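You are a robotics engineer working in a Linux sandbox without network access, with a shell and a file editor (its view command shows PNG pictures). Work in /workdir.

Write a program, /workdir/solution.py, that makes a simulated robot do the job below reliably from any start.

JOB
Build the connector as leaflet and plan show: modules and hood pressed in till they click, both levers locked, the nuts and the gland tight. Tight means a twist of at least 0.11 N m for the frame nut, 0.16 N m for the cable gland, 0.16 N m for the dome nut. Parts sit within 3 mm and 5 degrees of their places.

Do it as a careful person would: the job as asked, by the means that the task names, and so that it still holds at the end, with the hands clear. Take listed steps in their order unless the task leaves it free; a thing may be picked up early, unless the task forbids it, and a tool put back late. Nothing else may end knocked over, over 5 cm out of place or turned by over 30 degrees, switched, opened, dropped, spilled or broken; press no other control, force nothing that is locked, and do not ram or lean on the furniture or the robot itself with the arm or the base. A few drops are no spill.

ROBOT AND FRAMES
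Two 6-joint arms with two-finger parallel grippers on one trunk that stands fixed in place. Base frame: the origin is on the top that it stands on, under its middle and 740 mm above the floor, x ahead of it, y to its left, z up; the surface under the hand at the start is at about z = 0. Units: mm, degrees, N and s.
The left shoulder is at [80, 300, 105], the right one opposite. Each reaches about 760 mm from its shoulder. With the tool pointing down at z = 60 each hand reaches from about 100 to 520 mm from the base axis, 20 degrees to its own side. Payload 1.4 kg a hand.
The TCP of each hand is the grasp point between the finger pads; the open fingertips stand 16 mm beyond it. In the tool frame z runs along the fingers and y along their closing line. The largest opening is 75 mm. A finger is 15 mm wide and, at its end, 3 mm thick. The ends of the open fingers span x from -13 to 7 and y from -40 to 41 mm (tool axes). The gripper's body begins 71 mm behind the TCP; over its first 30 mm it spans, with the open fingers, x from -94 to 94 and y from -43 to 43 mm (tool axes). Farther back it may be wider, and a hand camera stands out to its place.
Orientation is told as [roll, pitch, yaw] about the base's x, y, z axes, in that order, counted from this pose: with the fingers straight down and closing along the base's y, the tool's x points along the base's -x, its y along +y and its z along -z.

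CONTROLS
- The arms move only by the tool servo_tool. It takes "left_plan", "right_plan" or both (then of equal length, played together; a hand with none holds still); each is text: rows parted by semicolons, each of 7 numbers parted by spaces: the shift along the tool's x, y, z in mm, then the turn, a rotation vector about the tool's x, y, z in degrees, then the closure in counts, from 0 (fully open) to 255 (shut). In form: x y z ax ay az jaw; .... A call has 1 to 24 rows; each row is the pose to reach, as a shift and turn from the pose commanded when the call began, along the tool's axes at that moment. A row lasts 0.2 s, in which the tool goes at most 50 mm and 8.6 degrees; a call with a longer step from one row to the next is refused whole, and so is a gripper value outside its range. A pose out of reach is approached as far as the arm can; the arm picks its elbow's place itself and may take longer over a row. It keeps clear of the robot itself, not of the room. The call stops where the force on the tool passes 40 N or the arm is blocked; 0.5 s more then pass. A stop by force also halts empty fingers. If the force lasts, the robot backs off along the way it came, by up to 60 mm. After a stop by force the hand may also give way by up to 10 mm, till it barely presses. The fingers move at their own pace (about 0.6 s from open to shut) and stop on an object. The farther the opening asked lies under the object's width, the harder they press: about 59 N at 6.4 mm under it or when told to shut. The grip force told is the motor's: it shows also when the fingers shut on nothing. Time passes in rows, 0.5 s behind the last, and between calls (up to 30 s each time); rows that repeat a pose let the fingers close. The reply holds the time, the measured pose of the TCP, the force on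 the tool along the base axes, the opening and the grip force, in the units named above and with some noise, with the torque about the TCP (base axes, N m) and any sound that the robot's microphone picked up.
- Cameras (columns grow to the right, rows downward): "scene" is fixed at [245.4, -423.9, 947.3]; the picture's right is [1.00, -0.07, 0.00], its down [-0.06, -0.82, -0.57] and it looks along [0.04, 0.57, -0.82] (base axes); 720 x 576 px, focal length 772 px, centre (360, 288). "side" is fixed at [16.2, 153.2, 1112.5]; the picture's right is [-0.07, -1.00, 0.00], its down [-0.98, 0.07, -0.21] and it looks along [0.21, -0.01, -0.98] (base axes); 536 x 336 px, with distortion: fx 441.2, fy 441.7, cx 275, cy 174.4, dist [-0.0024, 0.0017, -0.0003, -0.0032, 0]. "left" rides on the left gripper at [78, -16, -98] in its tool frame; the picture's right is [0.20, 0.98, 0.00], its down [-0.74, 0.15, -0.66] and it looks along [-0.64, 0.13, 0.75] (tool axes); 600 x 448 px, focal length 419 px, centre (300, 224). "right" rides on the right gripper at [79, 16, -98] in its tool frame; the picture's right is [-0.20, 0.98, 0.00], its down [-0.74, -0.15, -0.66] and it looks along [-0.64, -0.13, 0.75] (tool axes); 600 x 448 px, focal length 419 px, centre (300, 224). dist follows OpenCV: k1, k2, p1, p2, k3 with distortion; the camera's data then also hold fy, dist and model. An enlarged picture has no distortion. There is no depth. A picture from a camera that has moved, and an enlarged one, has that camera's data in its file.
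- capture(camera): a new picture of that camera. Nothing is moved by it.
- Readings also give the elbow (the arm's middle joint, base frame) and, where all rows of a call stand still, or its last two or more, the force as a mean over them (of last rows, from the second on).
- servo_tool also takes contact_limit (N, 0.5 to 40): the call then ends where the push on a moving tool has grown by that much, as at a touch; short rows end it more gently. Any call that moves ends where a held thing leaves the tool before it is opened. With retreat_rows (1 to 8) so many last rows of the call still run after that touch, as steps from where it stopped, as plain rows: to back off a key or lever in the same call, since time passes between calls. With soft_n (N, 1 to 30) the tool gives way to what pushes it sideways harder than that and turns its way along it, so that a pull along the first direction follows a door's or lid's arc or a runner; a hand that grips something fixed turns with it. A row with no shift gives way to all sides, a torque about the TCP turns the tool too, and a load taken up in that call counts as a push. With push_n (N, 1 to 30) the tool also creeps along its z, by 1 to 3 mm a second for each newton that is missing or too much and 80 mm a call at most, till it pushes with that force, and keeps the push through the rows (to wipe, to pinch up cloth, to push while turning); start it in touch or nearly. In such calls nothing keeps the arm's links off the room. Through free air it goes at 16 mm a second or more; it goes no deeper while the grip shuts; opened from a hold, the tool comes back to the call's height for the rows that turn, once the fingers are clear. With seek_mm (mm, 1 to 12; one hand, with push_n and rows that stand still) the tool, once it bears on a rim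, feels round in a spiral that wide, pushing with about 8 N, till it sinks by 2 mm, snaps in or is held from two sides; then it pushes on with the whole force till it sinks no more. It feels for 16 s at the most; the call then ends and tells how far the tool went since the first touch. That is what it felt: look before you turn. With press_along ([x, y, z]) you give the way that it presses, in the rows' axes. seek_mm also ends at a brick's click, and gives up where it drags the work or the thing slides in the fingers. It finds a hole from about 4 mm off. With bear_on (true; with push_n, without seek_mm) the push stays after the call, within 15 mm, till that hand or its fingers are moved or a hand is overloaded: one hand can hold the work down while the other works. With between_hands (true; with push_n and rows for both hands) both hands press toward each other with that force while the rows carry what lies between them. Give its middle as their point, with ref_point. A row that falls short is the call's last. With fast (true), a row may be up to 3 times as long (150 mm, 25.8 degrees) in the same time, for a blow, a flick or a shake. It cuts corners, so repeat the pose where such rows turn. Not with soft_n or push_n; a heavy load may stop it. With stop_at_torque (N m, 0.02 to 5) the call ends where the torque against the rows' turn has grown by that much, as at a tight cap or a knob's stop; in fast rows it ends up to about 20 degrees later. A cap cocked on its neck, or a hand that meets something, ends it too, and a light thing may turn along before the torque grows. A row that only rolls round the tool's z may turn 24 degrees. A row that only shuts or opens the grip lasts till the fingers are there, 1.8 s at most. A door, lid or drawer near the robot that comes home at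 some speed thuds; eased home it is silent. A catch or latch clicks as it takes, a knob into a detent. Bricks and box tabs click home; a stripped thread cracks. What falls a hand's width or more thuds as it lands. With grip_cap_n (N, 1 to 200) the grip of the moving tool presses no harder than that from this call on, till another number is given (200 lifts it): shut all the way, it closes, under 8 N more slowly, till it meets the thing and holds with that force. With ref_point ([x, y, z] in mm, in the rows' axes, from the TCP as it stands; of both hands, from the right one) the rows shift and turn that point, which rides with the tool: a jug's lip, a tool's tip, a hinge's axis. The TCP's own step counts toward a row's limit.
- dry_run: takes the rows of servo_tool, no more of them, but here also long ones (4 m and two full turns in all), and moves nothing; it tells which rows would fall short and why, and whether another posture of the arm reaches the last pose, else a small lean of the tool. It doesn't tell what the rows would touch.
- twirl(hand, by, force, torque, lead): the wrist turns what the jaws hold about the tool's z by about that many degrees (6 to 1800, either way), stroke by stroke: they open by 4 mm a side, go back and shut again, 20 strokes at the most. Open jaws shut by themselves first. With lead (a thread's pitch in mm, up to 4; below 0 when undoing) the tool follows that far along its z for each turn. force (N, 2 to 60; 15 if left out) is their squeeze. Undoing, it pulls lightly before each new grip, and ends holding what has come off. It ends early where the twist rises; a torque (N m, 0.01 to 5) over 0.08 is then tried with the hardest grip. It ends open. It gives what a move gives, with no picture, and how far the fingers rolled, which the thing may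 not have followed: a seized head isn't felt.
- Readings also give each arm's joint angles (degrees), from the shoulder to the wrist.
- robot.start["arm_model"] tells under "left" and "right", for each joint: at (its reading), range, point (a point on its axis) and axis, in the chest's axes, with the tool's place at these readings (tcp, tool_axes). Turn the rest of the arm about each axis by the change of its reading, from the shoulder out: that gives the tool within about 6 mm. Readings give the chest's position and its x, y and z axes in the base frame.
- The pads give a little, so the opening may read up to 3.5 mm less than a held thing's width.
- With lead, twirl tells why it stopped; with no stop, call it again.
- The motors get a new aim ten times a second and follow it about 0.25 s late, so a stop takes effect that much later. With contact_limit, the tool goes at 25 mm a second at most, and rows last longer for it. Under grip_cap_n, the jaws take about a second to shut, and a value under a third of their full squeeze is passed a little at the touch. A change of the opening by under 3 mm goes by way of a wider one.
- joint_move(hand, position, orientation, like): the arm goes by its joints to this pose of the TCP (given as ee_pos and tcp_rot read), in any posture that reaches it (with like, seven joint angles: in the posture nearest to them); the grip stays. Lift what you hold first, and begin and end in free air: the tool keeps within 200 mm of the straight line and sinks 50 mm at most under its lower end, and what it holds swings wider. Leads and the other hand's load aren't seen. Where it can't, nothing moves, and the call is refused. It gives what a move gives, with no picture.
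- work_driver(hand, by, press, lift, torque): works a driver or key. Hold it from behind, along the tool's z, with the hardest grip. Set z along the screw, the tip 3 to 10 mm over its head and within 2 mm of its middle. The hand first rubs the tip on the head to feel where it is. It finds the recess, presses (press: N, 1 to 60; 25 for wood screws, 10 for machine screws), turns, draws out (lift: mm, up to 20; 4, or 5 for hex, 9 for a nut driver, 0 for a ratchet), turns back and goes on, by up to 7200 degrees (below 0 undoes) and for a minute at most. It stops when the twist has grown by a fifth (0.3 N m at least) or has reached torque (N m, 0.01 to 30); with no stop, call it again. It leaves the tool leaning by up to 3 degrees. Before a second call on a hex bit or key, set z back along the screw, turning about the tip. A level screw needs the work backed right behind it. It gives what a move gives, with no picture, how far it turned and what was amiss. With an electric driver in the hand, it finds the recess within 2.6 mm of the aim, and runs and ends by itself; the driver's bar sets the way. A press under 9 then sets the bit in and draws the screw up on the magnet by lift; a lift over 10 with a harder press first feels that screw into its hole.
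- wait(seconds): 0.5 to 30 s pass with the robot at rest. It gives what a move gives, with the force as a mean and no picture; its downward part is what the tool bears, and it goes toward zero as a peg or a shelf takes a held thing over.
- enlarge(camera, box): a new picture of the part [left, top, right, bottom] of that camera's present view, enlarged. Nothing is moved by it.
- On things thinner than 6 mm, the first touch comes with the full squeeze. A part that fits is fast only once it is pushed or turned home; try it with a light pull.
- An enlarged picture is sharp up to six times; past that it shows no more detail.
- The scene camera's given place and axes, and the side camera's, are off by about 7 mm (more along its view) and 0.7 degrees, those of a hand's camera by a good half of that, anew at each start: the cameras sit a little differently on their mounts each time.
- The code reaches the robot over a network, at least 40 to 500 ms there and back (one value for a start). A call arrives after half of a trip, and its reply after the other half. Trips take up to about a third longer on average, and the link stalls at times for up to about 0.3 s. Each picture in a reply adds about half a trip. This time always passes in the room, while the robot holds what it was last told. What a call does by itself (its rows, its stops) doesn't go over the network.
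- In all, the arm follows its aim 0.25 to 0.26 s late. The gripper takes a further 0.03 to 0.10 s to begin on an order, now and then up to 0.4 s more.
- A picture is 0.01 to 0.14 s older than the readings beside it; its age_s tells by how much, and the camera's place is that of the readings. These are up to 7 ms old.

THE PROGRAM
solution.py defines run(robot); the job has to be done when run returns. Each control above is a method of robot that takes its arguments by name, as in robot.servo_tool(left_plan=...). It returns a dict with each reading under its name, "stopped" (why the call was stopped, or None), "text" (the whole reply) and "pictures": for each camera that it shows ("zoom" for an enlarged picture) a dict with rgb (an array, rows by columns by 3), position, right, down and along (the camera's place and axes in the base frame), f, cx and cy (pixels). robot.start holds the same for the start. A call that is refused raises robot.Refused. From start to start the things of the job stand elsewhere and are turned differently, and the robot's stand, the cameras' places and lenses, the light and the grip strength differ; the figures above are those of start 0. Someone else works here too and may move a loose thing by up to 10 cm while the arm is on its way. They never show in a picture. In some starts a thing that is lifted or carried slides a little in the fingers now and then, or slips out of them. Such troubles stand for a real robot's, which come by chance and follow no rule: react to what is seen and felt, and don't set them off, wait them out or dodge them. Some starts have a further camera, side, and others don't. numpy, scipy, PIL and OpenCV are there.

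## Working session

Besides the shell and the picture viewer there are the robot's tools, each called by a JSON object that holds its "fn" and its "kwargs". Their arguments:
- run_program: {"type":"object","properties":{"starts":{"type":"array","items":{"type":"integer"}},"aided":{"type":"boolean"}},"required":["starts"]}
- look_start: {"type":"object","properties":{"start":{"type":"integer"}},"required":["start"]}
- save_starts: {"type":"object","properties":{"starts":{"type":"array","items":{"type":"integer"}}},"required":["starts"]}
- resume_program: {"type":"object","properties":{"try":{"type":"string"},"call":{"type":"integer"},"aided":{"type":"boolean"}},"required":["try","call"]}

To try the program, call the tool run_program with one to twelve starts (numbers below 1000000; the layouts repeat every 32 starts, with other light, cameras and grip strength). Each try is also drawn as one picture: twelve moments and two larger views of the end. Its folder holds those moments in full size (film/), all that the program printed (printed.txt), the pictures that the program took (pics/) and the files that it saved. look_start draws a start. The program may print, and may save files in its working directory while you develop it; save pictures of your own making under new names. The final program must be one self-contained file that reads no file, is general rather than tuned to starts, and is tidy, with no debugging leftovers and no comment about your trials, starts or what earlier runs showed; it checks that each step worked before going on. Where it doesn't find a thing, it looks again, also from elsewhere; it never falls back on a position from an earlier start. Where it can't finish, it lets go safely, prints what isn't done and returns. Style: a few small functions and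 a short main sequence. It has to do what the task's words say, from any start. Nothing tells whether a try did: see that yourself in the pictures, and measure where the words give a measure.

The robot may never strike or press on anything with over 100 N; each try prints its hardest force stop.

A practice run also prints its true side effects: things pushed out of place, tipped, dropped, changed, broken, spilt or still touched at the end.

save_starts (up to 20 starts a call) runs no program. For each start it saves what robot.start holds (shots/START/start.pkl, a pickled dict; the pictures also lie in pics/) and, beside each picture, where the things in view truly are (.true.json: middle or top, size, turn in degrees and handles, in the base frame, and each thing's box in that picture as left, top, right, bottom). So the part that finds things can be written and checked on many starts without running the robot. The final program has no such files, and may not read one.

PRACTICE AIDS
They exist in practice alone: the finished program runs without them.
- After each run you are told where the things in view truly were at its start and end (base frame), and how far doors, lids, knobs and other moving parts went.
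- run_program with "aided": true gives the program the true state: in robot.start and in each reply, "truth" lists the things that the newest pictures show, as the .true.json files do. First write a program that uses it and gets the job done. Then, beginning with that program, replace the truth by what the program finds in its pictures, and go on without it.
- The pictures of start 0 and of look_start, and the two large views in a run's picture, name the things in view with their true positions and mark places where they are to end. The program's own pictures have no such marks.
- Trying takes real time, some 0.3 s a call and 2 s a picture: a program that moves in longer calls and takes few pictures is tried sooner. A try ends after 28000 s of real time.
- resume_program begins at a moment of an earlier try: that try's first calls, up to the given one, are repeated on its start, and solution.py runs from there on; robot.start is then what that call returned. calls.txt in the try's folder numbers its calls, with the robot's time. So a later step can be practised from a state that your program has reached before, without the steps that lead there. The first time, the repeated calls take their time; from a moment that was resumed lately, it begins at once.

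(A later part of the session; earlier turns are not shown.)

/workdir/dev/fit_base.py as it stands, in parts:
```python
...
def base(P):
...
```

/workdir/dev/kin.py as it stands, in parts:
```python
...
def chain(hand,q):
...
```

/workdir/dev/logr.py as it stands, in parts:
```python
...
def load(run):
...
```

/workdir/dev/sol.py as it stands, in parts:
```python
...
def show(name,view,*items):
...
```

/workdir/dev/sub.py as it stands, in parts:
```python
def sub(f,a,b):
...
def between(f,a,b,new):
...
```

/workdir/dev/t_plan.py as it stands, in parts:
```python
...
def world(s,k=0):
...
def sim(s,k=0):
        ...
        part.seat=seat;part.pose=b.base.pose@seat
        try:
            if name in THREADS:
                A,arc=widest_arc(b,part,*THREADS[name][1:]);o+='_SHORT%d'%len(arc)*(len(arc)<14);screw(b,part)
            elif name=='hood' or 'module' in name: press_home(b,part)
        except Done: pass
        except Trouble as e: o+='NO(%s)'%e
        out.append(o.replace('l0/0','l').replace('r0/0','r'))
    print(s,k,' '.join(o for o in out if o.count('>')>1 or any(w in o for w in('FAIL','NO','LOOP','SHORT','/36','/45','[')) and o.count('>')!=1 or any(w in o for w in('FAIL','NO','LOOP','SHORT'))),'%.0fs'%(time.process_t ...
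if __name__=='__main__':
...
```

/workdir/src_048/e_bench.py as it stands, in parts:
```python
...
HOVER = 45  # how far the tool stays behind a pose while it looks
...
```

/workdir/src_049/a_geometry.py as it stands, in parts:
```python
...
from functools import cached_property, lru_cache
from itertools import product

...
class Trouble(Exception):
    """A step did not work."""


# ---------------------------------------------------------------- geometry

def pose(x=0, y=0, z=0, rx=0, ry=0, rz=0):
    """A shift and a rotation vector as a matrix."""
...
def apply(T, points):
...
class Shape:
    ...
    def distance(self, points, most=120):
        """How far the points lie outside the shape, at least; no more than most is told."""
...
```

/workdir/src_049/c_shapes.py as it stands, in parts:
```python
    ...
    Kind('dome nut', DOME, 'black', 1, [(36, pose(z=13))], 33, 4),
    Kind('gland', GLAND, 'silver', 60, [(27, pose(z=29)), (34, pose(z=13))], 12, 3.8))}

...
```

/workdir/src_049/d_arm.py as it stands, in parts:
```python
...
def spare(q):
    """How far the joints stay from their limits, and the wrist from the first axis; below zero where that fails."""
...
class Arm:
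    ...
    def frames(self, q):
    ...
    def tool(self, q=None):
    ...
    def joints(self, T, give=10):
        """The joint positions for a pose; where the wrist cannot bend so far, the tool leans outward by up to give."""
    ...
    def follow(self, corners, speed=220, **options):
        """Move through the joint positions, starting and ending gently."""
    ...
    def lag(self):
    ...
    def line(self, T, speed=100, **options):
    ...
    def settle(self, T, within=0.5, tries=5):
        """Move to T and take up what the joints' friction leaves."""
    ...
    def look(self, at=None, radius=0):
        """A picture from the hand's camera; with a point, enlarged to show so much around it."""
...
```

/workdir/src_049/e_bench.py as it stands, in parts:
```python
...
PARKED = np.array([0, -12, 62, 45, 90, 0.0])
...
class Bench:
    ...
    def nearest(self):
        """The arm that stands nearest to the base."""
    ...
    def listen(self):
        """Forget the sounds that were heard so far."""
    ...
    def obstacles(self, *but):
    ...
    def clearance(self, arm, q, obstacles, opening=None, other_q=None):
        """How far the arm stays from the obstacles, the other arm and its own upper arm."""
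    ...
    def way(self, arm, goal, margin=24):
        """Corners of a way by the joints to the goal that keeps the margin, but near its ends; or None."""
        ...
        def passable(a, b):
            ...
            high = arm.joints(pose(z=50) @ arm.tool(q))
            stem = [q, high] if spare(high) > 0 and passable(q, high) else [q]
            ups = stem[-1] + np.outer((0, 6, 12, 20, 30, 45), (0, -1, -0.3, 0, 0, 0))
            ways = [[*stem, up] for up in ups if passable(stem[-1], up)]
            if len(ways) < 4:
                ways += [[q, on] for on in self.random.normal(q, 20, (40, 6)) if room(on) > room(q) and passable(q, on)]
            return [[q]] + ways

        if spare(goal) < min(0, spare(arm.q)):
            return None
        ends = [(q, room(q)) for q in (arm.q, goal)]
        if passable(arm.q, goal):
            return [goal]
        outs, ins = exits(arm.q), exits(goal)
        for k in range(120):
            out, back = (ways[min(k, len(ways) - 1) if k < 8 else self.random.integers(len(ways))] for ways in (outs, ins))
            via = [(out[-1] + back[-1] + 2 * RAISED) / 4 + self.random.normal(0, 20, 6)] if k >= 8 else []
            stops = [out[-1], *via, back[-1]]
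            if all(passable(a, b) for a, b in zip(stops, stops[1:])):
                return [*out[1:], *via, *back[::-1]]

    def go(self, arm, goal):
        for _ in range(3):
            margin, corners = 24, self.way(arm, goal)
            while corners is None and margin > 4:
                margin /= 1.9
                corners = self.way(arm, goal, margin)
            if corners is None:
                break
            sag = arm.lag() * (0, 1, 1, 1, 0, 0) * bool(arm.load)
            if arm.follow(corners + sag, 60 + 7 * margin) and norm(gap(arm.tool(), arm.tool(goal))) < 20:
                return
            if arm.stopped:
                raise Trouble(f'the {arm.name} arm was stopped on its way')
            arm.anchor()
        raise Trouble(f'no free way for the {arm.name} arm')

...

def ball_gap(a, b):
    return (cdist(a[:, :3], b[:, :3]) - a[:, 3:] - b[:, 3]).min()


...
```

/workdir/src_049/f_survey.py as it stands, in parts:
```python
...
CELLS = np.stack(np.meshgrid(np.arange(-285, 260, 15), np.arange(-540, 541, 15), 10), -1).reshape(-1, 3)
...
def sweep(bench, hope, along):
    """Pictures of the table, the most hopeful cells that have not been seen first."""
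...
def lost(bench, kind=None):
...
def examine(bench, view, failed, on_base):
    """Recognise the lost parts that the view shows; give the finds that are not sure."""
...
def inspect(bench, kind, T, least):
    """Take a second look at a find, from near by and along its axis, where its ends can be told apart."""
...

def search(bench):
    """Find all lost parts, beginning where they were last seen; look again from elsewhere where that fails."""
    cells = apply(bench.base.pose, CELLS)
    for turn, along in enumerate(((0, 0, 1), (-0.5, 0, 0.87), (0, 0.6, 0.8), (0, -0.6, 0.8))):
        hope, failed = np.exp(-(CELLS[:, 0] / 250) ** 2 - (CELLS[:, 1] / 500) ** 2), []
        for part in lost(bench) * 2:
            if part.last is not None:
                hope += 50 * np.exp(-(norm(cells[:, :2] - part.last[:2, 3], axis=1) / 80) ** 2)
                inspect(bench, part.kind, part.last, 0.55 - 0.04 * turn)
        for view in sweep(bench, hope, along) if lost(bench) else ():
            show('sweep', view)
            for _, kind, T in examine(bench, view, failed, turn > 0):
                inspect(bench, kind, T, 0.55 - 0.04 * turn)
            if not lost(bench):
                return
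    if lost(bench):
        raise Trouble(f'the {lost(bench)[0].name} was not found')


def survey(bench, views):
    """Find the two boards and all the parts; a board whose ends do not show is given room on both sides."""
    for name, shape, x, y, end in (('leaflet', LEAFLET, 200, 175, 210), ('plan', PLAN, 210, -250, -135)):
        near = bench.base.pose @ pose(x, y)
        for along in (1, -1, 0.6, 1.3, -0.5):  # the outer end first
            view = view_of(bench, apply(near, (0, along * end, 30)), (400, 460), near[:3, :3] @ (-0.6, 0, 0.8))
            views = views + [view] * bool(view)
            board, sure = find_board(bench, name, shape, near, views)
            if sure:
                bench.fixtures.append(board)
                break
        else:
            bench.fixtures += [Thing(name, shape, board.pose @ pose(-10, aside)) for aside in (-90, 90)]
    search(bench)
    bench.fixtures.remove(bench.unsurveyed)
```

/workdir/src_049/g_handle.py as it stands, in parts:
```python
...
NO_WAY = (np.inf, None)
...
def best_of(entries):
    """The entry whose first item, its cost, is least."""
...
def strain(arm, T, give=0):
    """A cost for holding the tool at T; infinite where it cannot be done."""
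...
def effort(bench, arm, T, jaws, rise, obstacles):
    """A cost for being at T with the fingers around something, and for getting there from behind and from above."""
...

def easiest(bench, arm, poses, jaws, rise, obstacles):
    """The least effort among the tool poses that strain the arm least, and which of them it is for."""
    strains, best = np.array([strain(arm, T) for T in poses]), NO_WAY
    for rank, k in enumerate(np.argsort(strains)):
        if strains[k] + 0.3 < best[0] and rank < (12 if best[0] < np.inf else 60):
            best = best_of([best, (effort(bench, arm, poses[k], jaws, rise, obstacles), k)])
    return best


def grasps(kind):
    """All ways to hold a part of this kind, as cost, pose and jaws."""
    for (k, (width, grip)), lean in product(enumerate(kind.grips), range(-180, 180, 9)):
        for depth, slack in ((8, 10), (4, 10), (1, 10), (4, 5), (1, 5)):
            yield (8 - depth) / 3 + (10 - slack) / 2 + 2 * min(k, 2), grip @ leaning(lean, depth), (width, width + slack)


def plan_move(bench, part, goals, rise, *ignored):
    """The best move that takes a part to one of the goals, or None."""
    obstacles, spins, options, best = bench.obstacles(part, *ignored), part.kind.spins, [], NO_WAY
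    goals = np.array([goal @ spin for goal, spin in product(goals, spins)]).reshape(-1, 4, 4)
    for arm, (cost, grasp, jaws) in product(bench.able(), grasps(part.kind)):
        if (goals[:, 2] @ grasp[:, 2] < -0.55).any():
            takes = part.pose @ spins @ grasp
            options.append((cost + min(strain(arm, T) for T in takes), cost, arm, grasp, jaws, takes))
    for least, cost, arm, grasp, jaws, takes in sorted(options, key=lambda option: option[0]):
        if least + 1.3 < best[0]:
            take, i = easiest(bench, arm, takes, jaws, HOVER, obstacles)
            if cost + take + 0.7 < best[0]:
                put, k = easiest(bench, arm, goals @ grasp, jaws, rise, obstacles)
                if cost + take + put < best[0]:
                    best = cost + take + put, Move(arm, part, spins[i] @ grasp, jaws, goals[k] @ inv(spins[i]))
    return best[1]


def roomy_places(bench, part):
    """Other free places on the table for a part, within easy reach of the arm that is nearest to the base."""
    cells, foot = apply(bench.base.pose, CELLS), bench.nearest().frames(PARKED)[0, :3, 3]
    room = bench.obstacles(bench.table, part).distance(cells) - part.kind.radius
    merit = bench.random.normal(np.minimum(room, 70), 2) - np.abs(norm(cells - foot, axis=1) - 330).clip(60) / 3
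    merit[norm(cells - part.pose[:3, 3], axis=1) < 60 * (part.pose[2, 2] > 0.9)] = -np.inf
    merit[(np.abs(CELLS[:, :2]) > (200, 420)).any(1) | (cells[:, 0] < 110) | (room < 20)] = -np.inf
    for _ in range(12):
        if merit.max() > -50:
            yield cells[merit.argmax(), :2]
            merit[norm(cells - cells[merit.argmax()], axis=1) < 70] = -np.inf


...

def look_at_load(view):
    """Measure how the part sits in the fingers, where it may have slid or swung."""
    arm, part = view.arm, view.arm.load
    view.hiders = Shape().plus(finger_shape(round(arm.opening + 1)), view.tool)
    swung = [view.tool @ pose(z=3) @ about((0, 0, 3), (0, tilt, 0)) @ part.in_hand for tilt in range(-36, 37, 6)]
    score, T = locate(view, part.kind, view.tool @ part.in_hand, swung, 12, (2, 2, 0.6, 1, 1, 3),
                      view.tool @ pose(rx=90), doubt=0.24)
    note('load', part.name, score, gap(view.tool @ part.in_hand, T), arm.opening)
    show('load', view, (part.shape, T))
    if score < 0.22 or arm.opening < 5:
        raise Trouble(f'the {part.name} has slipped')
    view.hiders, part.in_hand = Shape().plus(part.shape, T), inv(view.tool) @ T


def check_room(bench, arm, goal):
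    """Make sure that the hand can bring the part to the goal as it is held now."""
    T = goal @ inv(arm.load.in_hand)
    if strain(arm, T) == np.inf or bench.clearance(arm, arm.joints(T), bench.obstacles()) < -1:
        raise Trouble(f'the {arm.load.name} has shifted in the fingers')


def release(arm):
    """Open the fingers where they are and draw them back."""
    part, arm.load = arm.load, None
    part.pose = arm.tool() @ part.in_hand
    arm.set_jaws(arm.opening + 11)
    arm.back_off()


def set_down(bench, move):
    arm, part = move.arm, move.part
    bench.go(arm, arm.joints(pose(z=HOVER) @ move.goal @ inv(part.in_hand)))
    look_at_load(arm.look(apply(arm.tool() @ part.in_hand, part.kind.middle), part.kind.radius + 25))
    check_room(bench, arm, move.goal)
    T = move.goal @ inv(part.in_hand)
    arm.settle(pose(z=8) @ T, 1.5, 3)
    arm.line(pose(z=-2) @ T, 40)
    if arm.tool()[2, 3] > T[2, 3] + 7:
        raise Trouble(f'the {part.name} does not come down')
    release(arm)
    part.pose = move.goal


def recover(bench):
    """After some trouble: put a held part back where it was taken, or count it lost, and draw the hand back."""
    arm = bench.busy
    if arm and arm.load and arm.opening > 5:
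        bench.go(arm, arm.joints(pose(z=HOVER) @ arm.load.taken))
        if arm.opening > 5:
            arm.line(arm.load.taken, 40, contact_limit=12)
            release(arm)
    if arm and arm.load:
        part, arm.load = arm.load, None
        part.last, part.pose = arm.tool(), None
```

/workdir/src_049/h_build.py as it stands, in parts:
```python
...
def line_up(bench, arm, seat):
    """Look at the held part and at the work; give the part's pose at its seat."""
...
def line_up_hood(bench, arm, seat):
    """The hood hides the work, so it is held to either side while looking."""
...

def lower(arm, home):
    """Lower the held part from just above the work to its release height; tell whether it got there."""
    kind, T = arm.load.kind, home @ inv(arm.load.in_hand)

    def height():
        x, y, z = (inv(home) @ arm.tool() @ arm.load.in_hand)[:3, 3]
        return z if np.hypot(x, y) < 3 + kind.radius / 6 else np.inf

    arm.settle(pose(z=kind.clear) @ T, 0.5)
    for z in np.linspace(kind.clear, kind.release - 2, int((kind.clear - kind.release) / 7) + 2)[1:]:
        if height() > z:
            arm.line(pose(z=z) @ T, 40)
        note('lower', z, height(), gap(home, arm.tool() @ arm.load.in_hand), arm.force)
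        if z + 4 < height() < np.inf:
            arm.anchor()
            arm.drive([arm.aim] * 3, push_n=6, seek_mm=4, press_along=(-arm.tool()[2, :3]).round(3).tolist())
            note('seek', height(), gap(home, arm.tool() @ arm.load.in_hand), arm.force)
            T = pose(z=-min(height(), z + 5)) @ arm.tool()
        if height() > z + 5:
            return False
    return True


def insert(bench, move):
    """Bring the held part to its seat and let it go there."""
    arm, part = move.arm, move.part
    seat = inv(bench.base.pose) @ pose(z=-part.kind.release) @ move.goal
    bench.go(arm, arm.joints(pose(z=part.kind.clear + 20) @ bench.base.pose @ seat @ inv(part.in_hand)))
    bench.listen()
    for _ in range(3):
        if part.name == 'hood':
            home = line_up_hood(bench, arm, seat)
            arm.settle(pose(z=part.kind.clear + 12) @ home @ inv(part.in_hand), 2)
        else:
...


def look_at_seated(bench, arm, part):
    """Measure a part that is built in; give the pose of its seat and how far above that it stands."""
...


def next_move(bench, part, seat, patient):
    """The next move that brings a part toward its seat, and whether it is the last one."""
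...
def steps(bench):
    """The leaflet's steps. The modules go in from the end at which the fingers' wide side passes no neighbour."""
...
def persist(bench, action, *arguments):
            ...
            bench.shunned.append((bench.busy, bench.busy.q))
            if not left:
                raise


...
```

```bash
cd /workdir && cat dev/sub.py && cat > /tmp/e.py <<'E'
import sys;sys.path.insert(0,'dev')
from sub import *
sub('c_shapes.py',"[(27, pose(z=29)), (34, pose(z=13))]","[(27, pose(z=30.5)), (34, pose(z=13))]")
# low ways
sub('e_bench.py','''        if spare(goal) < min(0, spare(arm.q)):
            return None
        ends = [(q, room(q)) for q in (arm.q, goal)]
        if passable(arm.q, goal):
            return [goal]
''','''        if spare(goal) < min(0, spare(arm.q)):
            return None
        ends = [(q, room(q)) for q in (arm.q, goal)]
        for corners in chain([[goal]], low_ways(arm, goal) if arm.load else ()):
            if min(map(spare, corners)) > -99 and all(map(passable, [arm.q, *corners], corners)):
                return corners
''')
sub('e_bench.py','''def ball_gap(a, b):''','''def low_ways(arm, goal):
    """Ways that keep a load near the table, the lowest first: up to a level, across in a bow and down."""
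    for level, bow in product((0, 130, 170, 210, 250), (0, -60, 60, -120)):
        corners = []
        for share in np.linspace(0, 1, 5):
            q = arm.q + share * (goal - arm.q)
            outward = pose(rz=-arm.side * q[0])[:2, 0] * bow * math.sin(math.pi * share)
            corners.append(arm.joints(pose(*outward, max(0, level - arm.tool(q)[2, 3])) @ arm.tool(q), 25))
        yield [*corners, goal]


def ball_gap(a, b):''')
sub('a_geometry.py','from itertools import product','from itertools import chain, product')
between('g_handle.py','def easiest(','def grasps(','''def easiest(bench, arm, poses, fees, jaws, rise, obstacles):
    """The least sum of effort and fee among the most promising tool poses, and which of them it is for."""
    strains, best = np.array([strain(arm, T) for T in poses]) + fees, NO_WAY
    for rank, k in enumerate(np.argsort(strains)):
        if strains[k] + 0.3 < best[0] and rank < (12 if best[0] < np.inf else 60):
            best = best_of([best, (effort(bench, arm, poses[k], jaws, rise, obstacles) + fees[k], k)])
    return best


def detour(bench, part, points):
    """A cost for setting a part down at each point: for the way there and on to the base, and for a long reach."""
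    marks = part.pose, bench.base.pose, bench.nearest().frames(PARKED)[0]
    there, onward, reach = cdist([T[:2, 3] for T in marks], points[:, :2])
    return (there + onward) / 300 + np.abs(reach - 330).clip(60) / 75


''')
sub('g_handle.py','''    goals = np.array([goal @ spin for goal, spin in product(goals, spins)]).reshape(-1, 4, 4)
''','''    goals = np.array([goal @ spin for goal, spin in product(goals, spins)]).reshape(-1, 4, 4)
    fees = detour(bench, part, goals[:, :3, 3])
''')
sub('g_handle.py',"easiest(bench, arm, takes, jaws, HOVER, obstacles)","easiest(bench, arm, takes, np.zeros(len(takes)), jaws, HOVER, obstacles)")
sub('g_handle.py',"easiest(bench, arm, goals @ grasp, jaws, rise, obstacles)","easiest(bench, arm, goals @ grasp, fees - fees.min(), jaws, rise, obstacles)")
between('g_handle.py','def roomy_places(','    for _ in range(12):\n        if merit','''def roomy_places(bench, part):
    """Other free places on the table for a part, not far out of its way and away from the arms' feet."""
    cells = apply(bench.base.pose, CELLS)
    room = bench.obstacles(bench.table, part).distance(cells) - part.kind.radius
    merit = bench.random.normal(np.minimum(room, 70), 2) - 25 * detour(bench, part, cells)
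    merit[norm(cells - part.pose[:3, 3], axis=1) < 60 * (part.pose[2, 2] > 0.9)] = -np.inf
    merit[(np.abs(CELLS[:, :2]) > (200, 420)).any(1) | (cells[:, 0] < 110) | (room < 20)] = -np.inf
    merit[np.hypot(cells[:, 0] - 60, np.abs(cells[:, 1]) - 300) < 180] = -np.inf
''')
sub('g_handle.py',"if merit.max() > -50:","if merit.max() > -np.inf:")
sub('h_build.py','''def lower(arm, home):
    """Lower the held part from just above the work to its release height; tell whether it got there."""''','''def lower(arm, home, start, guided=np.inf):
    """Lower the held part from start to its release height; tell whether it got there.

    Where it catches below the height guided, the hand feels for the way in.
    """''')
sub('h_build.py','''    arm.settle(pose(z=kind.clear) @ T, 0.5)
    for z in np.linspace(kind.clear, kind.release - 2, int((kind.clear - kind.release) / 7) + 2)[1:]:''','''    arm.settle(pose(z=start) @ T, 0.5)
    for z in np.linspace(start, kind.release - 2, int((start - kind.release) / 7) + 2)[1:]:''')
sub('h_build.py',"if z + 4 < height() < np.inf:","if z + 4 < height() < guided:")
between('h_build.py','def insert(','def look_at_seated(','''def try_hood(bench, arm, seat):
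    """The hood has little play on the frame; where it catches there, it is lifted and tried a little to either side."""
    home, hood = line_up_hood(bench, arm, seat), arm.load
    for above in (12, 0):
        arm.settle(pose(z=hood.kind.clear + above) @ home @ inv(hood.in_hand), 2)
    return any(lower(arm, home @ pose(aside), 25, 12) for aside in (0, 1.3, -1.3, 2.6, -2.6))


def try_part(bench, arm, seat):
    part = arm.load
    arm.settle(pose(z=part.kind.clear + 2) @ line_up(bench, arm, seat) @ inv(part.in_hand), 1, 3)
    return lower(arm, line_up(bench, arm, seat), part.kind.clear)


def insert(bench, move):
    """Bring the held part to its seat and let it go there."""
    arm, part = move.arm, move.part
    seat = inv(bench.base.pose) @ pose(z=-part.kind.release) @ move.goal
    above = pose(z=part.kind.clear + 20) @ bench.base.pose @ seat
    bench.go(arm, arm.joints(above @ inv(part.in_hand)))
    bench.listen()
    for _ in range(3):
        if (try_hood if part.name == 'hood' else try_part)(bench, arm, seat):
            release(arm)
            part.seat, part.pose = seat, bench.base.pose @ seat
            return
        arm.line(above @ inv(part.in_hand))
    raise Trouble(f'the {part.name} does not go in')


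''')
E
python3 /tmp/e.py && python3 build.py dev/m_full.py && sed -n '/^def roomy_places/,/^def plan_hop/p' src/g_handle.py && sed -i "s/if o.count('>')>1 or/if o.startswith('hd') or o.count('>')>1 or/" dev/t_plan.py && time python3 dev/t_plan.py "[(s,k) for k in (1,) for s in range(32)]"
```

```text
def sub(f,a,b):
    s=open('/workdir/src/'+f).read();assert s.count(a)==1,(f,a,s.count(a));open('/workdir/src/'+f,'w').write(s.replace(a,b))
def between(f,a,b,new):
    s=open('/workdir/src/'+f).read();assert s.count(a)==1,(f,a,s.count(a));i=s.index(a);j=s.index(b,i) if b else len(s);open('/workdir/src/'+f,'w').write(s[:i]+new+s[j:])
2056 lines
def roomy_places(bench, part):
    """Other free places on the table for a part, not far out of its way and away from the arms' feet."""
    cells = apply(bench.base.pose, CELLS)
    room = bench.obstacles(bench.table, part).distance(cells) - part.kind.radius
    merit = bench.random.normal(np.minimum(room, 70), 2) - 25 * detour(bench, part, cells)
    merit[norm(cells - part.pose[:3, 3], axis=1) < 60 * (part.pose[2, 2] > 0.9)] = -np.inf
    merit[(np.abs(CELLS[:, :2]) > (200, 420)).any(1) | (cells[:, 0] < 110) | (room < 20)] = -np.inf
    merit[np.hypot(cells[:, 0] - 60, np.abs(cells[:, 1]) - 300) < 180] = -np.inf
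    for _ in range(12):
        if merit.max() > -np.inf:
            yield cells[merit.argmax(), :2]
            merit[norm(cells - cells[merit.argmax()], axis=1) < 70] = -np.inf


def plan_hop(bench, part, *ignored):
1 1 hd:l18/18 13s
0 1 hd:l9/9 15s
2 1 hd:l9/9 14s
3 1 pe:r>r45/45>r hd:r9/9 18s
4 1 se:l>l36/54>l hd:l9/9 15s
5 1 hd:l18/18 12s
6 1 se:ls>l45/45>l9/9 hd:l9/9 17s
7 1 hd:l>r18/18 16s
8 1 hd:l9/9 17s
9 1 hd:l 15s
10 1 hd:l18/18 12s
11 1 pe:r>l45/45>r18/18 hd:l27/27 18s
12 1 ae:lw35>l45/45>l hd:l 16s
13 1 hd:l9/9 13s
14 1 hd:l18/18 15s
15 1 se:[bung]r27/27>r54/54w14>r18/18 se:r>r45/45>r hd:r9/9 17s
16 1 hd:l9/9 17s
17 1 hd:l18/18 16s
19 1 hd:l9/9 17s
18 1 hd:l9/9 21s
21 1 hd:l18/18 17s
20 1 pe:l18/18>l9/9w35>l36/54>l9/9 hd:l9/9 26s
22 1 hd:r18/18 13s
23 1 hd:l9/9 15s
24 1 hd:l27/27 13s
25 1 hd:l18/18 13s
26 1 hd:l 12s
27 1 hd:l9/9 12s
28 1 hd:l 19s
29 1 hd:l18/18 13s
30 1 hd:r 12s
31 1 ae:r>r45/45>l9/9 hd:l9/9 16s
real	4m14.132s
user	8m11.365s
sys	0m5.239s
```

```bash
cd /workdir && cat > /tmp/e.py <<'E'
import sys;sys.path.insert(0,'dev')
from sub import *
between('g_handle.py','def check_room(','def release(','''def can_bring(bench, arm, goal):
    """Whether the hand can bring the part to the goal as it is held now."""
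    T = goal @ inv(arm.load.in_hand)
    return strain(arm, T) < np.inf and bench.clearance(arm, arm.joints(T), bench.obstacles()) > -1


def check_load(bench, view, goal):
    look_at_load(view)
    if not can_bring(bench, view.arm, goal):
        raise Trouble(f'the {view.arm.load.name} has shifted in the fingers')


''')
sub('g_handle.py','''    look_at_load(arm.look(apply(arm.tool() @ part.in_hand, part.kind.middle), part.kind.radius + 25))
    check_room(bench, arm, move.goal)
''','''    check_load(bench, arm.look(apply(arm.tool() @ part.in_hand, part.kind.middle), part.kind.radius + 25), move.goal)
''')
sub('h_build.py','''    look_at_load(view)
    check_room(bench, arm, pose(z=part.kind.release) @ bench.base.pose @ seat)
''','''    check_load(bench, view, pose(z=part.kind.release) @ bench.base.pose @ seat)
''')
between('g_handle.py','def recover(',None,'''def recover(bench):
    """After some trouble: put a held part back where it was taken, or count it lost."""
    arm = bench.busy
    part = arm and arm.load
    if part and arm.opening > 5:
        T = part.pose @ inv(part.in_hand) if can_bring(bench, arm, part.pose) else part.taken
        bench.go(arm, arm.joints(pose(z=HOVER) @ T))
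        arm.settle(pose(z=15) @ T, 1.5, 2)
        arm.line(T, 40)
        release(arm)
    elif part:
        arm.load, part.last, part.pose = None, arm.tool(), None


''')
sub('a_geometry.py','''    """A step did not work."""
''','''    """A step did not work."""


class Missing(Trouble):
    """A part is nowhere to be seen."""
''')
between('f_survey.py','def search(','def survey(','''def search(bench):
    """Find all lost parts, beginning where they were last seen; look again from elsewhere where that fails."""
    cells = apply(bench.base.pose, CELLS)
    for turn, along in enumerate(2 * ((0, 0, 1), (-0.5, 0, 0.87), (0, 0.6, 0.8), (0, -0.6, 0.8))):
        hope, failed = np.exp(-(CELLS[:, 0] / 250) ** 2 - (CELLS[:, 1] / 500) ** 2), []
        least = max(0.43, 0.55 - 0.04 * turn)
        for part in lost(bench) * 2:
            if part.last is not None:
                hope += 50 * np.exp(-(norm(cells[:, :2] - part.last[:2, 3], axis=1) / 80) ** 2)
                inspect(bench, part.kind, part.last, least)
        for view in sweep(bench, hope, along) if lost(bench) else ():
            show('sweep', view)
            for _, kind, T in examine(bench, view, failed, turn > 0):
                inspect(bench, kind, T, least)
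            if not lost(bench):
                return
    if lost(bench):
        raise Missing(f'the {lost(bench)[0].name} was not found')


''')
sub('h_build.py',"            if not left:\n","            if not left or isinstance(trouble, Missing):\n")
E
python3 /tmp/e.py && python3 build.py dev/m_full.py && tail -c 300 src/g_handle.py && cat > /tmp/w.py <<'E'
import sys;sys.path.insert(0,'/workdir/dev')
sys.argv=['x','[]']
from t_plan import *
def carry_heights(s):
    b=world(s,1);out=[]
    for name,seat in [(a[0],a[1]) for l,f,*a in steps(b) if f is fit_in][:1]+[(a[0],a[1]) for l,f,*a in steps(b) if f is fit_in][3:]:
        for _ in range(4):
            parts=[p for p in b.parts if p.name==name and p.seat is None]
            if not parts: break
            part=max(parts,key=lambda p:p.pose[2,2])
            m,last=next_move(b,part,seat,_<3);arm=m.arm;p=m.part
            arm.q=arm.joints(pose(z=HOVER)@p.pose@m.grasp);arm.load=p;p.in_hand=inv(m.grasp);arm.opening=m.jaws[0]
            goal=arm.joints(pose(z=p.kind.clear+20-p.kind.release if last else HOVER)@m.goal@m.grasp)
            t=time.process_time();c=b.way(arm,goal);t=time.process_time()-t
            if c is None: out.append(name[:3]+':none')
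            else:
                qs=np.vstack([np.linspace(x,y,8) for x,y in zip([arm.q,*c],c)])
                out.append('%s:%d/%d%s'%(name[:3],max((arm.tool(q)@p.in_hand)[2,3] for q in qs),len(c),'(%.1fs)'%t*(t>1)))
            arm.load=None;arm.q=PARKED;p.pose=m.goal
            if last: part.seat=seat;part.pose=b.base.pose@seat;break
    print(s,' '.join(out),flush=True)
Pool(2).map(carry_heights,[3,5,7,11,12,15,20,22,24,30,31,9],1)
E
time python3 /tmp/w.py
```

```text
2067 lines
.pose @ inv(part.in_hand) if can_bring(bench, arm, part.pose) else part.taken
        bench.go(arm, arm.joints(pose(z=HOVER) @ T))
        arm.settle(pose(z=15) @ T, 1.5, 2)
        arm.line(T, 40)
        release(arm)
    elif part:
        arm.load, part.last, part.pose = None, arm.tool(), None


5 fra:103/6 fra:111/6 fra:106/6 pow:136/6 air:122/6 sig:136/6 sig:168/4 air:136/6 pow:137/6 hoo:126/6 gla:197/5 bun:170/6 dom:190/6
3 fra:142/6 fra:106/6 fra:48/6 fra:108/6 pow:127/6 air:136/6 sig:136/6 sig:130/6 air:136/6 pow:63/6 pow:119/6 pow:136/6 hoo:127/6 gla:172/6 bun:171/6 dom:189/6
7 fra:142/6 fra:105/6 fra:113/1 pow:138/6 air:136/6 sig:137/6 sig:136/6 air:136/6 pow:136/6 hoo:48/1 hoo:127/6 gla:172/6 bun:173/6 dom:190/6(1.1s)
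11 fra:150/4 fra:106/6 fra:109/6 pow:136/6 air:136/6 sig:136/6 sig:136/6 air:136/6 pow:116/6 pow:119/6 pow:136/6 hoo:126/6 gla:171/6 bun:172/6 dom:189/6
12 fra:142/6 fra:106/6 fra:107/6 pow:136/6 air:136/6 sig:127/1 sig:136/6 air:162/5 air:119/6 air:136/6 pow:136/6 hoo:126/6 gla:173/6 bun:170/6 dom:190/6(1.1s)
15 fra:142/6 fra:111/6 fra:106/6 pow:136/6 air:63/6 air:132/6 sig:148/4 sig:105/6 sig:136/6 sig:115/6 sig:117/6 sig:136/6 air:205/4 pow:136/6 hoo:126/6 gla:171/6 bun:170/6 dom:189/6(1.1s)
20 fra:142/6 fra:106/6 fra:108/6 pow:103/5 pow:119/6 pow:136/6 air:121/1 sig:96/6 sig:169/5 sig:45/1 sig:169/5 air:120/6 pow:155/6 pow:120/6 pow:136/6 hoo:126/6 gla:172/6 bun:220/5 dom:189/6
22 fra:142/6 fra:116/1 fra:106/6 pow:120/6 air:136/6 sig:136/6 sig:129/6 air:136/6 pow:136/6 hoo:124/6 gla:172/6 bun:220/5(1.2s) dom:189/6
30 fra:142/6 fra:106/6 fra:106/6 pow:62/1 pow:121/6 air:137/6 sig:45/1 sig:137/6 sig:136/6 air:136/6 pow:136/6 hoo:121/6 gla:151/6 bun:172/6 dom:189/6(1.2s)
24 fra:105/6 fra:106/6 fra:135/1 pow:136/6 air:169/4 sig:136/6 sig:137/6 air:169/5 pow:169/5 hoo:127/6 gla:171/6 bun:170/6 dom:189/6
9 fra:142/6 fra:106/6 fra:117/1 pow:138/6 air:121/1 sig:136/6 sig:44/1 sig:136/6 air:136/6 pow:136/6 hoo:126/6 gla:172/6 bun:171/6 dom:239/5(1.1s)
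31 fra:106/6 fra:106/6 fra:106/6 pow:121/6 air:130/1 sig:169/5 sig:136/6 sig:136/6 air:155/6 air:117/6 air:136/6 pow:136/6 hoo:126/6 gla:172/6 bun:220/5 dom:190/6
real	2m6.888s
user	4m7.006s
sys	0m2.835s
```

```bash
cd /workdir && cat > /tmp/e.py <<'E'
import sys;sys.path.insert(0,'dev')
from sub import *
sub('e_bench.py','''            sag = arm.lag() * (0, 1, 1, 1, 0, 0) * bool(arm.load)
            if arm.follow(corners + sag, 60 + 7 * margin) and''','''            sag, speed = (arm.lag() * (0, 1, 1, 1, 0, 0), 60 + 4 * margin) if arm.load else (0, 60 + 7 * margin)
            if arm.follow(np.add(corners, sag), speed) and''')
E
python3 /tmp/e.py && python3 build.py dev/m_full.py && cp -r src src_050
```

```text
2067 lines
```

{"fn": "run_program", "kwargs": {"starts": [160,161,164,166,167,174], "aided": true}}

```text
start 160: the program ran to its end; ended at 1638 s after 1068 calls; force stops 0; side effects: none; picture: runs/050_start160/film.png
truly, at the start (base frame, mm): module frame middle [271.0, 336.0, 11.0], turned -34.0 degrees; sealing bung middle [361.0, -91.0, 20.0], turned 99.0 degrees; frame nut middle [398.0, 579.0, 13.0], turned 142.0 degrees; frame nut middle [213.0, 476.0, 13.0], turned 178.0 degrees; power module middle [146.0, 21.0, 18.0], turned 179.0 degrees; air module middle [290.0, 4.0, 22.0], turned 175.0 degrees; signal module middle [388.0, 23.0, 18.0], turned 109.0 degrees; signal module middle [409.0, -208.0, 18.0], turned -29.0 degrees; air module middle [414.0, -101.0, 18.0], turned -96.0 degrees; power module middle [356.0, 88.0, 16.0], turned -6.0 degrees; connector hood middle [410.0, 281.0, 33.0], turned -93.0 degrees; cable gland middle [391.0, 83.0, 16.0], turned -78.0 degrees; dome nut middle [184.0, -231.0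, 11.0], turned -156.0 degrees; left locking lever middle [283.0, 229.0, 41.0], turned to 35.0 degrees (shut 0.0, open 35.0); leaflet middle [593.0, 297.0, 133.0], turned -89.0 degrees; module holder middle [263.0, -115.0, 9.0], turned -90.0 degrees
truly, at the end (base frame, mm): module frame middle [283.0, 140.0, 67.0], turned -90.0 degrees; sealing bung middle [283.0, 140.0, 145.0], turned 104.0 degrees; frame nut middle [283.0, 77.0, 83.0], turned 16.0 degrees; frame nut middle [283.0, 204.0, 83.0], turned 33.0 degrees; power module middle [283.0, 182.0, 78.0], turned -90.0 degrees; air module middle [283.0, 165.0, 78.0], turned -90.0 degrees; signal module middle [283.0, 148.0, 78.0], turned 90.0 degrees; signal module middle [283.0, 131.0, 78.0], turned 90.0 degrees; air module middle [283.0, 114.0, 78.0], turned -90.0 degrees; power module middle [283.0, 97.0, 78.0], turned -90.0 degrees; connector hood middle [283.0, 140.0, 91.0], turned -90.0 degrees; cable gland middle [283.0, 140.0, 131.0], turned -29.0 degrees; dome nut middle [283.0, 140.0, 146.0], turned -124.0 degrees; leaflet middle [593.0, 297.0, 133.0], turned -89.0 degrees
truly, parts that move: left locking lever turns from 0 (shut) to 35 (open) degrees: 35 at the start, 0.1 to 35 on the way, 0.1 at the end; right locking lever turns from 0 (shut) to 35 (open) degrees: 35 at the start, -0 to 35 on the way, 0 at the end
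Trouble: the air module was missed
The connector is built.
calls 1068 clock 1638.1 cpu 130

start 161: the program ran to its end; ended at 1669 s after 1041 calls; force stops 0; side effects: none; picture: runs/050_start161/film.png
truly, at the start (base frame, mm): module frame middle [405.0, 67.0, 11.0], turned -45.0 degrees; sealing bung middle [421.0, -320.0, 20.0], turned 7.0 degrees; frame nut middle [146.0, 326.0, 13.0], turned -74.0 degrees; frame nut middle [429.0, 292.0, 13.0], turned -30.0 degrees; power module middle [193.0, -273.0, 18.0], turned -33.0 degrees; air module middle [356.0, -203.0, 18.0], turned 62.0 degrees; signal module middle [96.0, -120.0, 18.0], turned 158.0 degrees; signal module middle [353.0, -62.0, 18.0], turned 178.0 degrees; air module middle [340.0, -373.0, 18.0], turned -143.0 degrees; power module middle [231.0, 22.0, 26.0], turned -28.0 degrees; connector hood middle [286.0, 259.0, 33.0], turned 100.0 degrees; cable gland middle [441.0, -114.0, 16.0], turned -117.0 degrees; dome nut middle [463.0, -193.0, 11.0], turned -33.0 degrees; module holder middle [263.0, -265.0, 9.0], turned -90.0 degrees; module plan middle [603.0, -255.0, 89.0], turned -88.0 degrees; right locking lever middle [283.0, -99.0, 41.0], turned to 35.0 degrees (shut 0.0, open 35.0)
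truly, at the end (base frame, mm): module frame middle [283.0, -10.0, 67.0], turned -90.0 degrees; sealing bung middle [283.0, -10.0, 145.0], turned 64.0 degrees; frame nut middle [283.0, -73.0, 83.0], turned -111.0 degrees; frame nut middle [283.0, 54.0, 83.0], turned -141.0 degrees; signal module middle [283.0, -2.0, 78.0], turned 90.0 degrees; signal module middle [283.0, -19.0, 78.0], turned -90.0 degrees; air module middle [283.0, 15.0, 78.0], turned -90.0 degrees; power module middle [283.0, -53.0, 78.0], turned -90.0 degrees; connector hood middle [283.0, -10.0, 91.0], turned 90.0 degrees; cable gland middle [283.0, -10.0, 131.0], turned -121.0 degrees; dome nut middle [283.0, -10.0, 146.0], turned -4.0 degrees
truly, parts that move: right locking lever turns from 0 (shut) to 35 (open) degrees: 35 at the start, -0 to 35 on the way, 0 at the end; left locking lever turns from 0 (shut) to 35 (open) degrees: 35 at the start, -0 to 35 on the way, 0 at the end
Trouble: the frame nut is not in its place
The connector is built.
calls 1041 clock 1668.9 cpu 121

start 164: the program ran to its end; ended at 1560 s after 1022 calls; force stops 0; side effects: none; picture: runs/050_start164/film.png
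truly, at the start (base frame, mm): module frame middle [311.0, 621.0, 11.0], turned 79.0 degrees; sealing bung middle [188.0, 280.0, 20.0], turned -67.0 degrees; frame nut middle [274.0, 326.0, 13.0], turned 127.0 degrees; frame nut middle [376.0, 276.0, 13.0], turned -35.0 degrees; power module middle [417.0, -214.0, 18.0], turned 110.0 degrees; air module middle [379.0, 156.0, 18.0], turned -139.0 degrees; signal module middle [402.0, 85.0, 18.0], turned -64.0 degrees; signal module middle [360.0, 83.0, 7.0], turned 2.0 degrees; air module middle [440.0, 199.0, 18.0], turned 159.0 degrees; power module middle [482.0, 9.0, 18.0], turned 147.0 degrees; connector hood middle [313.0, 409.0, 33.0], turned 168.0 degrees; cable gland middle [464.0, 97.0, 16.0], turned 139.0 degrees; dome nut middle [152.0, -7.0, 11.0], turned 146.0 degrees; left locking lever middle [283.0, 279.0, 41.0], turned to 35.0 degrees (shut 0.0, open 35.0); leaflet middle [595.0, 381.0, 133.0], turned -94.0 degrees; right locking lever middle [283.0, 101.0, 41.0], turned to 35.0 degrees (shut 0.0, open 35.0)
truly, at the end (base frame, mm): module frame middle [283.0, 190.0, 67.0], turned -90.0 degrees; sealing bung middle [283.0, 190.0, 145.0], turned -162.0 degrees; frame nut middle [283.0, 127.0, 83.0], turned -27.0 degrees; frame nut middle [283.0, 253.0, 83.0], turned -106.0 degrees; power module middle [282.0, 147.0, 78.0], turned -90.0 degrees; air module middle [283.0, 215.0, 78.0], turned 90.0 degrees; signal module middle [283.0, 198.0, 78.0], turned -89.0 degrees; signal module middle [283.0, 181.0, 78.0], turned -90.0 degrees; air module middle [283.0, 164.0, 78.0], turned 90.0 degrees; power module middle [283.0, 232.0, 78.0], turned 90.0 degrees; connector hood middle [283.0, 190.0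, 91.0], turned 90.0 degrees; cable gland middle [283.0, 190.0, 131.0], turned 150.0 degrees; dome nut middle [283.0, 190.0, 146.0], turned -174.0 degrees; left locking lever middle [283.0, 272.0, 66.0], turned to -0.0 degrees (shut 0.0, open 35.0); leaflet middle [595.0, 381.0, 133.0], turned -94.0 degrees
truly, parts that move: left locking lever turns from 0 (shut) to 35 (open) degrees: 35 at the start, -0 to 35 on the way, -0 at the end; right locking lever turns from 0 (shut) to 35 (open) degrees: 35 at the start, -0 to 35 on the way, 0 at the end
The connector is built.
calls 1022 clock 1559.7 cpu 122

start 166: the program ran to its end; ended at 1592 s after 1084 calls; force stops 0; side effects: none; picture: runs/050_start166/film.png
truly, at the start (base frame, mm): module frame middle [233.0, 300.0, 11.0], turned 71.0 degrees; sealing bung middle [385.0, -2.0, 20.0], turned -143.0 degrees; frame nut middle [246.0, 476.0, 13.0], turned 48.0 degrees; frame nut middle [324.0, 487.0, 13.0], turned 9.0 degrees; power module middle [185.0, 78.0, 18.0], turned 3.0 degrees; air module middle [434.0, -170.0, 18.0], turned 10.0 degrees; signal module middle [365.0, 23.0, 7.0], turned 110.0 degrees; signal module middle [98.0, -123.0, 18.0], turned -111.0 degrees; air module middle [119.0, -37.0, 18.0], turned 108.0 degrees; power module middle [420.0, -356.0, 18.0], turned -155.0 degrees; connector hood middle [369.0, 292.0, 33.0], turned -79.0 degrees; cable gland middle [282.0, -369.0, 16.0], turned -5.0 degrees; dome nut middle [344.0, -95.0, 11.0], turned 31.0 degrees; leaflet middle [559.0, 233.0, 133.0], turned -92.0 degrees; left locking lever middle [283.0, 179.0, 41.0], turned to 35.0 degrees (shut 0.0, open 35.0); module plan middle [553.0, -209.0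, 89.0], turned -95.0 degrees
truly, at the end (base frame, mm): module frame middle [283.0, 90.0, 67.0], turned -90.0 degrees; sealing bung middle [283.0, 90.0, 145.0], turned -86.0 degrees; frame nut middle [283.0, 153.0, 83.0], turned -57.0 degrees; frame nut middle [283.0, 27.0, 83.0], turned -126.0 degrees; power module middle [283.0, 133.0, 78.0], turned -90.0 degrees; air module middle [283.0, 65.0, 78.0], turned 90.0 degrees; signal module middle [283.0, 82.0, 78.0], turned -90.0 degrees; signal module middle [283.0, 99.0, 78.0], turned -90.0 degrees; air module middle [283.0, 116.0, 78.0], turned 90.0 degrees; power module middle [283.0, 48.0, 78.0], turned -90.0 degrees; connector hood middle [283.0, 90.0, 91.0], turned -90.0 degrees; cable gland middle [283.0, 90.0, 131.0], turned 60.0 degrees; dome nut middle [283.0, 90.0, 146.0], turned -5.0 degrees; leaflet middle [559.0, 233.0, 133.0], turned -92.0 degrees
truly, parts that move: left locking lever turns from 0 (shut) to 35 (open) degrees: 35 at the start, -0 to 35 on the way, 0 at the end; right locking lever turns from 0 (shut) to 35 (open) degrees: 35 at the start, -0 to 35 on the way, -0 at the end
Trouble: the left arm was stopped on its way
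The connector is built.
calls 1084 clock 1592.2 cpu 143

start 167: the program ran to its end; ended at 1753 s after 1035 calls; force stops 0; side effects: none; picture: runs/050_start167/film.png
truly, at the start (base frame, mm): module frame middle [157.0, -2.0, 11.0], turned 168.0 degrees; sealing bung middle [379.0, -271.0, 20.0], turned -27.0 degrees; frame nut middle [315.0, 112.0, 13.0], turned -21.0 degrees; frame nut middle [333.0, 68.0, 13.0], turned -160.0 degrees; power module middle [166.0, -292.0, 18.0], turned 159.0 degrees; air module middle [153.0, -130.0, 18.0], turned -148.0 degrees; signal module middle [448.0, -269.0, 18.0], turned -175.0 degrees; signal module middle [354.0, -373.0, 18.0], turned 130.0 degrees; air module middle [399.0, -129.0, 18.0], turned -93.0 degrees; power module middle [410.0, -203.0, 18.0], turned -115.0 degrees; connector hood middle [369.0, 228.0, 33.0], turned -101.0 degrees; cable gland middle [353.0, -33.0, 16.0], turned 25.0 degrees; dome nut middle [290.0, -605.0, 11.0], turned -21.0 degrees; right locking lever middle [283.0, -299.0, 41.0], turned to 35.0 degrees (shut 0.0, open 35.0); left locking lever middle [283.0, -121.0, 41.0], turned to 35.0 degrees (shut 0.0, open 35.0); module holder middle [263.0, -465.0, 9.0], turned -90.0 degrees
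truly, at the end (base frame, mm): module frame middle [283.0, -210.0, 67.0], turned 90.0 degrees; sealing bung middle [283.0, -210.0, 145.0], turned -66.0 degrees; frame nut middle [283.0, -273.0, 83.0], turned -66.0 degrees; frame nut middle [283.0, -146.0, 83.0], turned 141.0 degrees; power module middle [283.0, -168.0, 78.0], turned -90.0 degrees; air module middle [283.0, -184.0, 78.0], turned -89.0 degrees; signal module middle [283.0, -219.0, 78.0], turned -90.0 degrees; signal module middle [283.0, -202.0, 78.0], turned 90.0 degrees; air module middle [283.0, -236.0, 78.0], turned -89.0 degrees; power module middle [283.0, -252.0, 78.0], turned 90.0 degrees; connector hood middle [283.0, -210.0, 91.0], turned -90.0 degrees; cable gland middle [283.0, -210.0, 131.0], turned -61.0 degrees; dome nut middle [283.0, -210.0, 146.0], turned 67.0 degrees; right locking lever middle [283.0, -292.0, 66.0], turned to 0.0 degrees (shut 0.0, open 35.0)
truly, parts that move: right locking lever turns from 0 (shut) to 35 (open) degrees: 35 at the start, -0 to 35 on the way, 0 at the end; left locking lever turns from 0 (shut) to 35 (open) degrees: 35 at the start, 0 to 35 on the way, -0 at the end
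Trouble: the right arm was stopped on its way
The connector is built.
calls 1035 clock 1753.2 cpu 135

start 174: the program ran to its end; ended at 1609 s after 1062 calls; force stops 0; side effects: none; picture: runs/050_start174/film.png
truly, at the start (base frame, mm): module frame middle [120.0, 149.0, 11.0], turned -33.0 degrees; sealing bung middle [261.0, -301.0, 20.0], turned -121.0 degrees; frame nut middle [333.0, 441.0, 13.0], turned 119.0 degrees; frame nut middle [233.0, 465.0, 13.0], turned 8.0 degrees; power module middle [148.0, -125.0, 18.0], turned -155.0 degrees; air module middle [375.0, -66.0, 18.0], turned 157.0 degrees; signal module middle [331.0, 1.0, 27.0], turned 138.0 degrees; signal module middle [391.0, 65.0, 18.0], turned -88.0 degrees; air module middle [115.0, -36.0, 18.0], turned 56.0 degrees; power module middle [382.0, 193.0, 18.0], turned 106.0 degrees; connector hood middle [370.0, 303.0, 33.0], turned 100.0 degrees; cable gland middle [413.0, 19.0, 16.0], turned -118.0 degrees; dome nut middle [422.0, -238.0, 11.0], turned -87.0 degrees; left locking lever middle [283.0, 179.0, 41.0], turned to 35.0 degrees (shut 0.0, open 35.0); leaflet middle [584.0, 236.0, 133.0], turned -87.0 degrees; module plan middle [566.0, -179.0, 89.0], turned -93.0 degrees
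truly, at the end (base frame, mm): module frame middle [283.0, 90.0, 67.0], turned -90.0 degrees; sealing bung middle [283.0, 90.0, 145.0], turned -26.0 degrees; frame nut middle [283.0, 154.0, 83.0], turned -11.0 degrees; frame nut middle [283.0, 27.0, 83.0], turned -118.0 degrees; power module middle [283.0, 48.0, 78.0], turned -89.0 degrees; air module middle [283.0, 116.0, 78.0], turned 90.0 degrees; signal module middle [283.0, 82.0, 78.0], turned -90.0 degrees; signal module middle [283.0, 99.0, 78.0], turned -90.0 degrees; air module middle [283.0, 65.0, 78.0], turned 91.0 degrees; power module middle [283.0, 133.0, 78.0], turned 90.0 degrees; connector hood middle [283.0, 90.0, 91.0], turned 90.0 degrees; cable gland middle [283.0, 90.0, 131.0], turned -120.0 degrees; dome nut middle [283.0, 90.0, 146.0], turned -26.0 degrees
truly, parts that move: left locking lever turns from 0 (shut) to 35 (open) degrees: 35 at the start, 0 to 35 on the way, 0 at the end; right locking lever turns from 0 (shut) to 35 (open) degrees: 35 at the start, -0 to 35 on the way, 0 at the end
Trouble: the frame has shifted in the fingers
Trouble: the gland was missed
The connector is built.
calls 1062 clock 1608.7 cpu 142
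```

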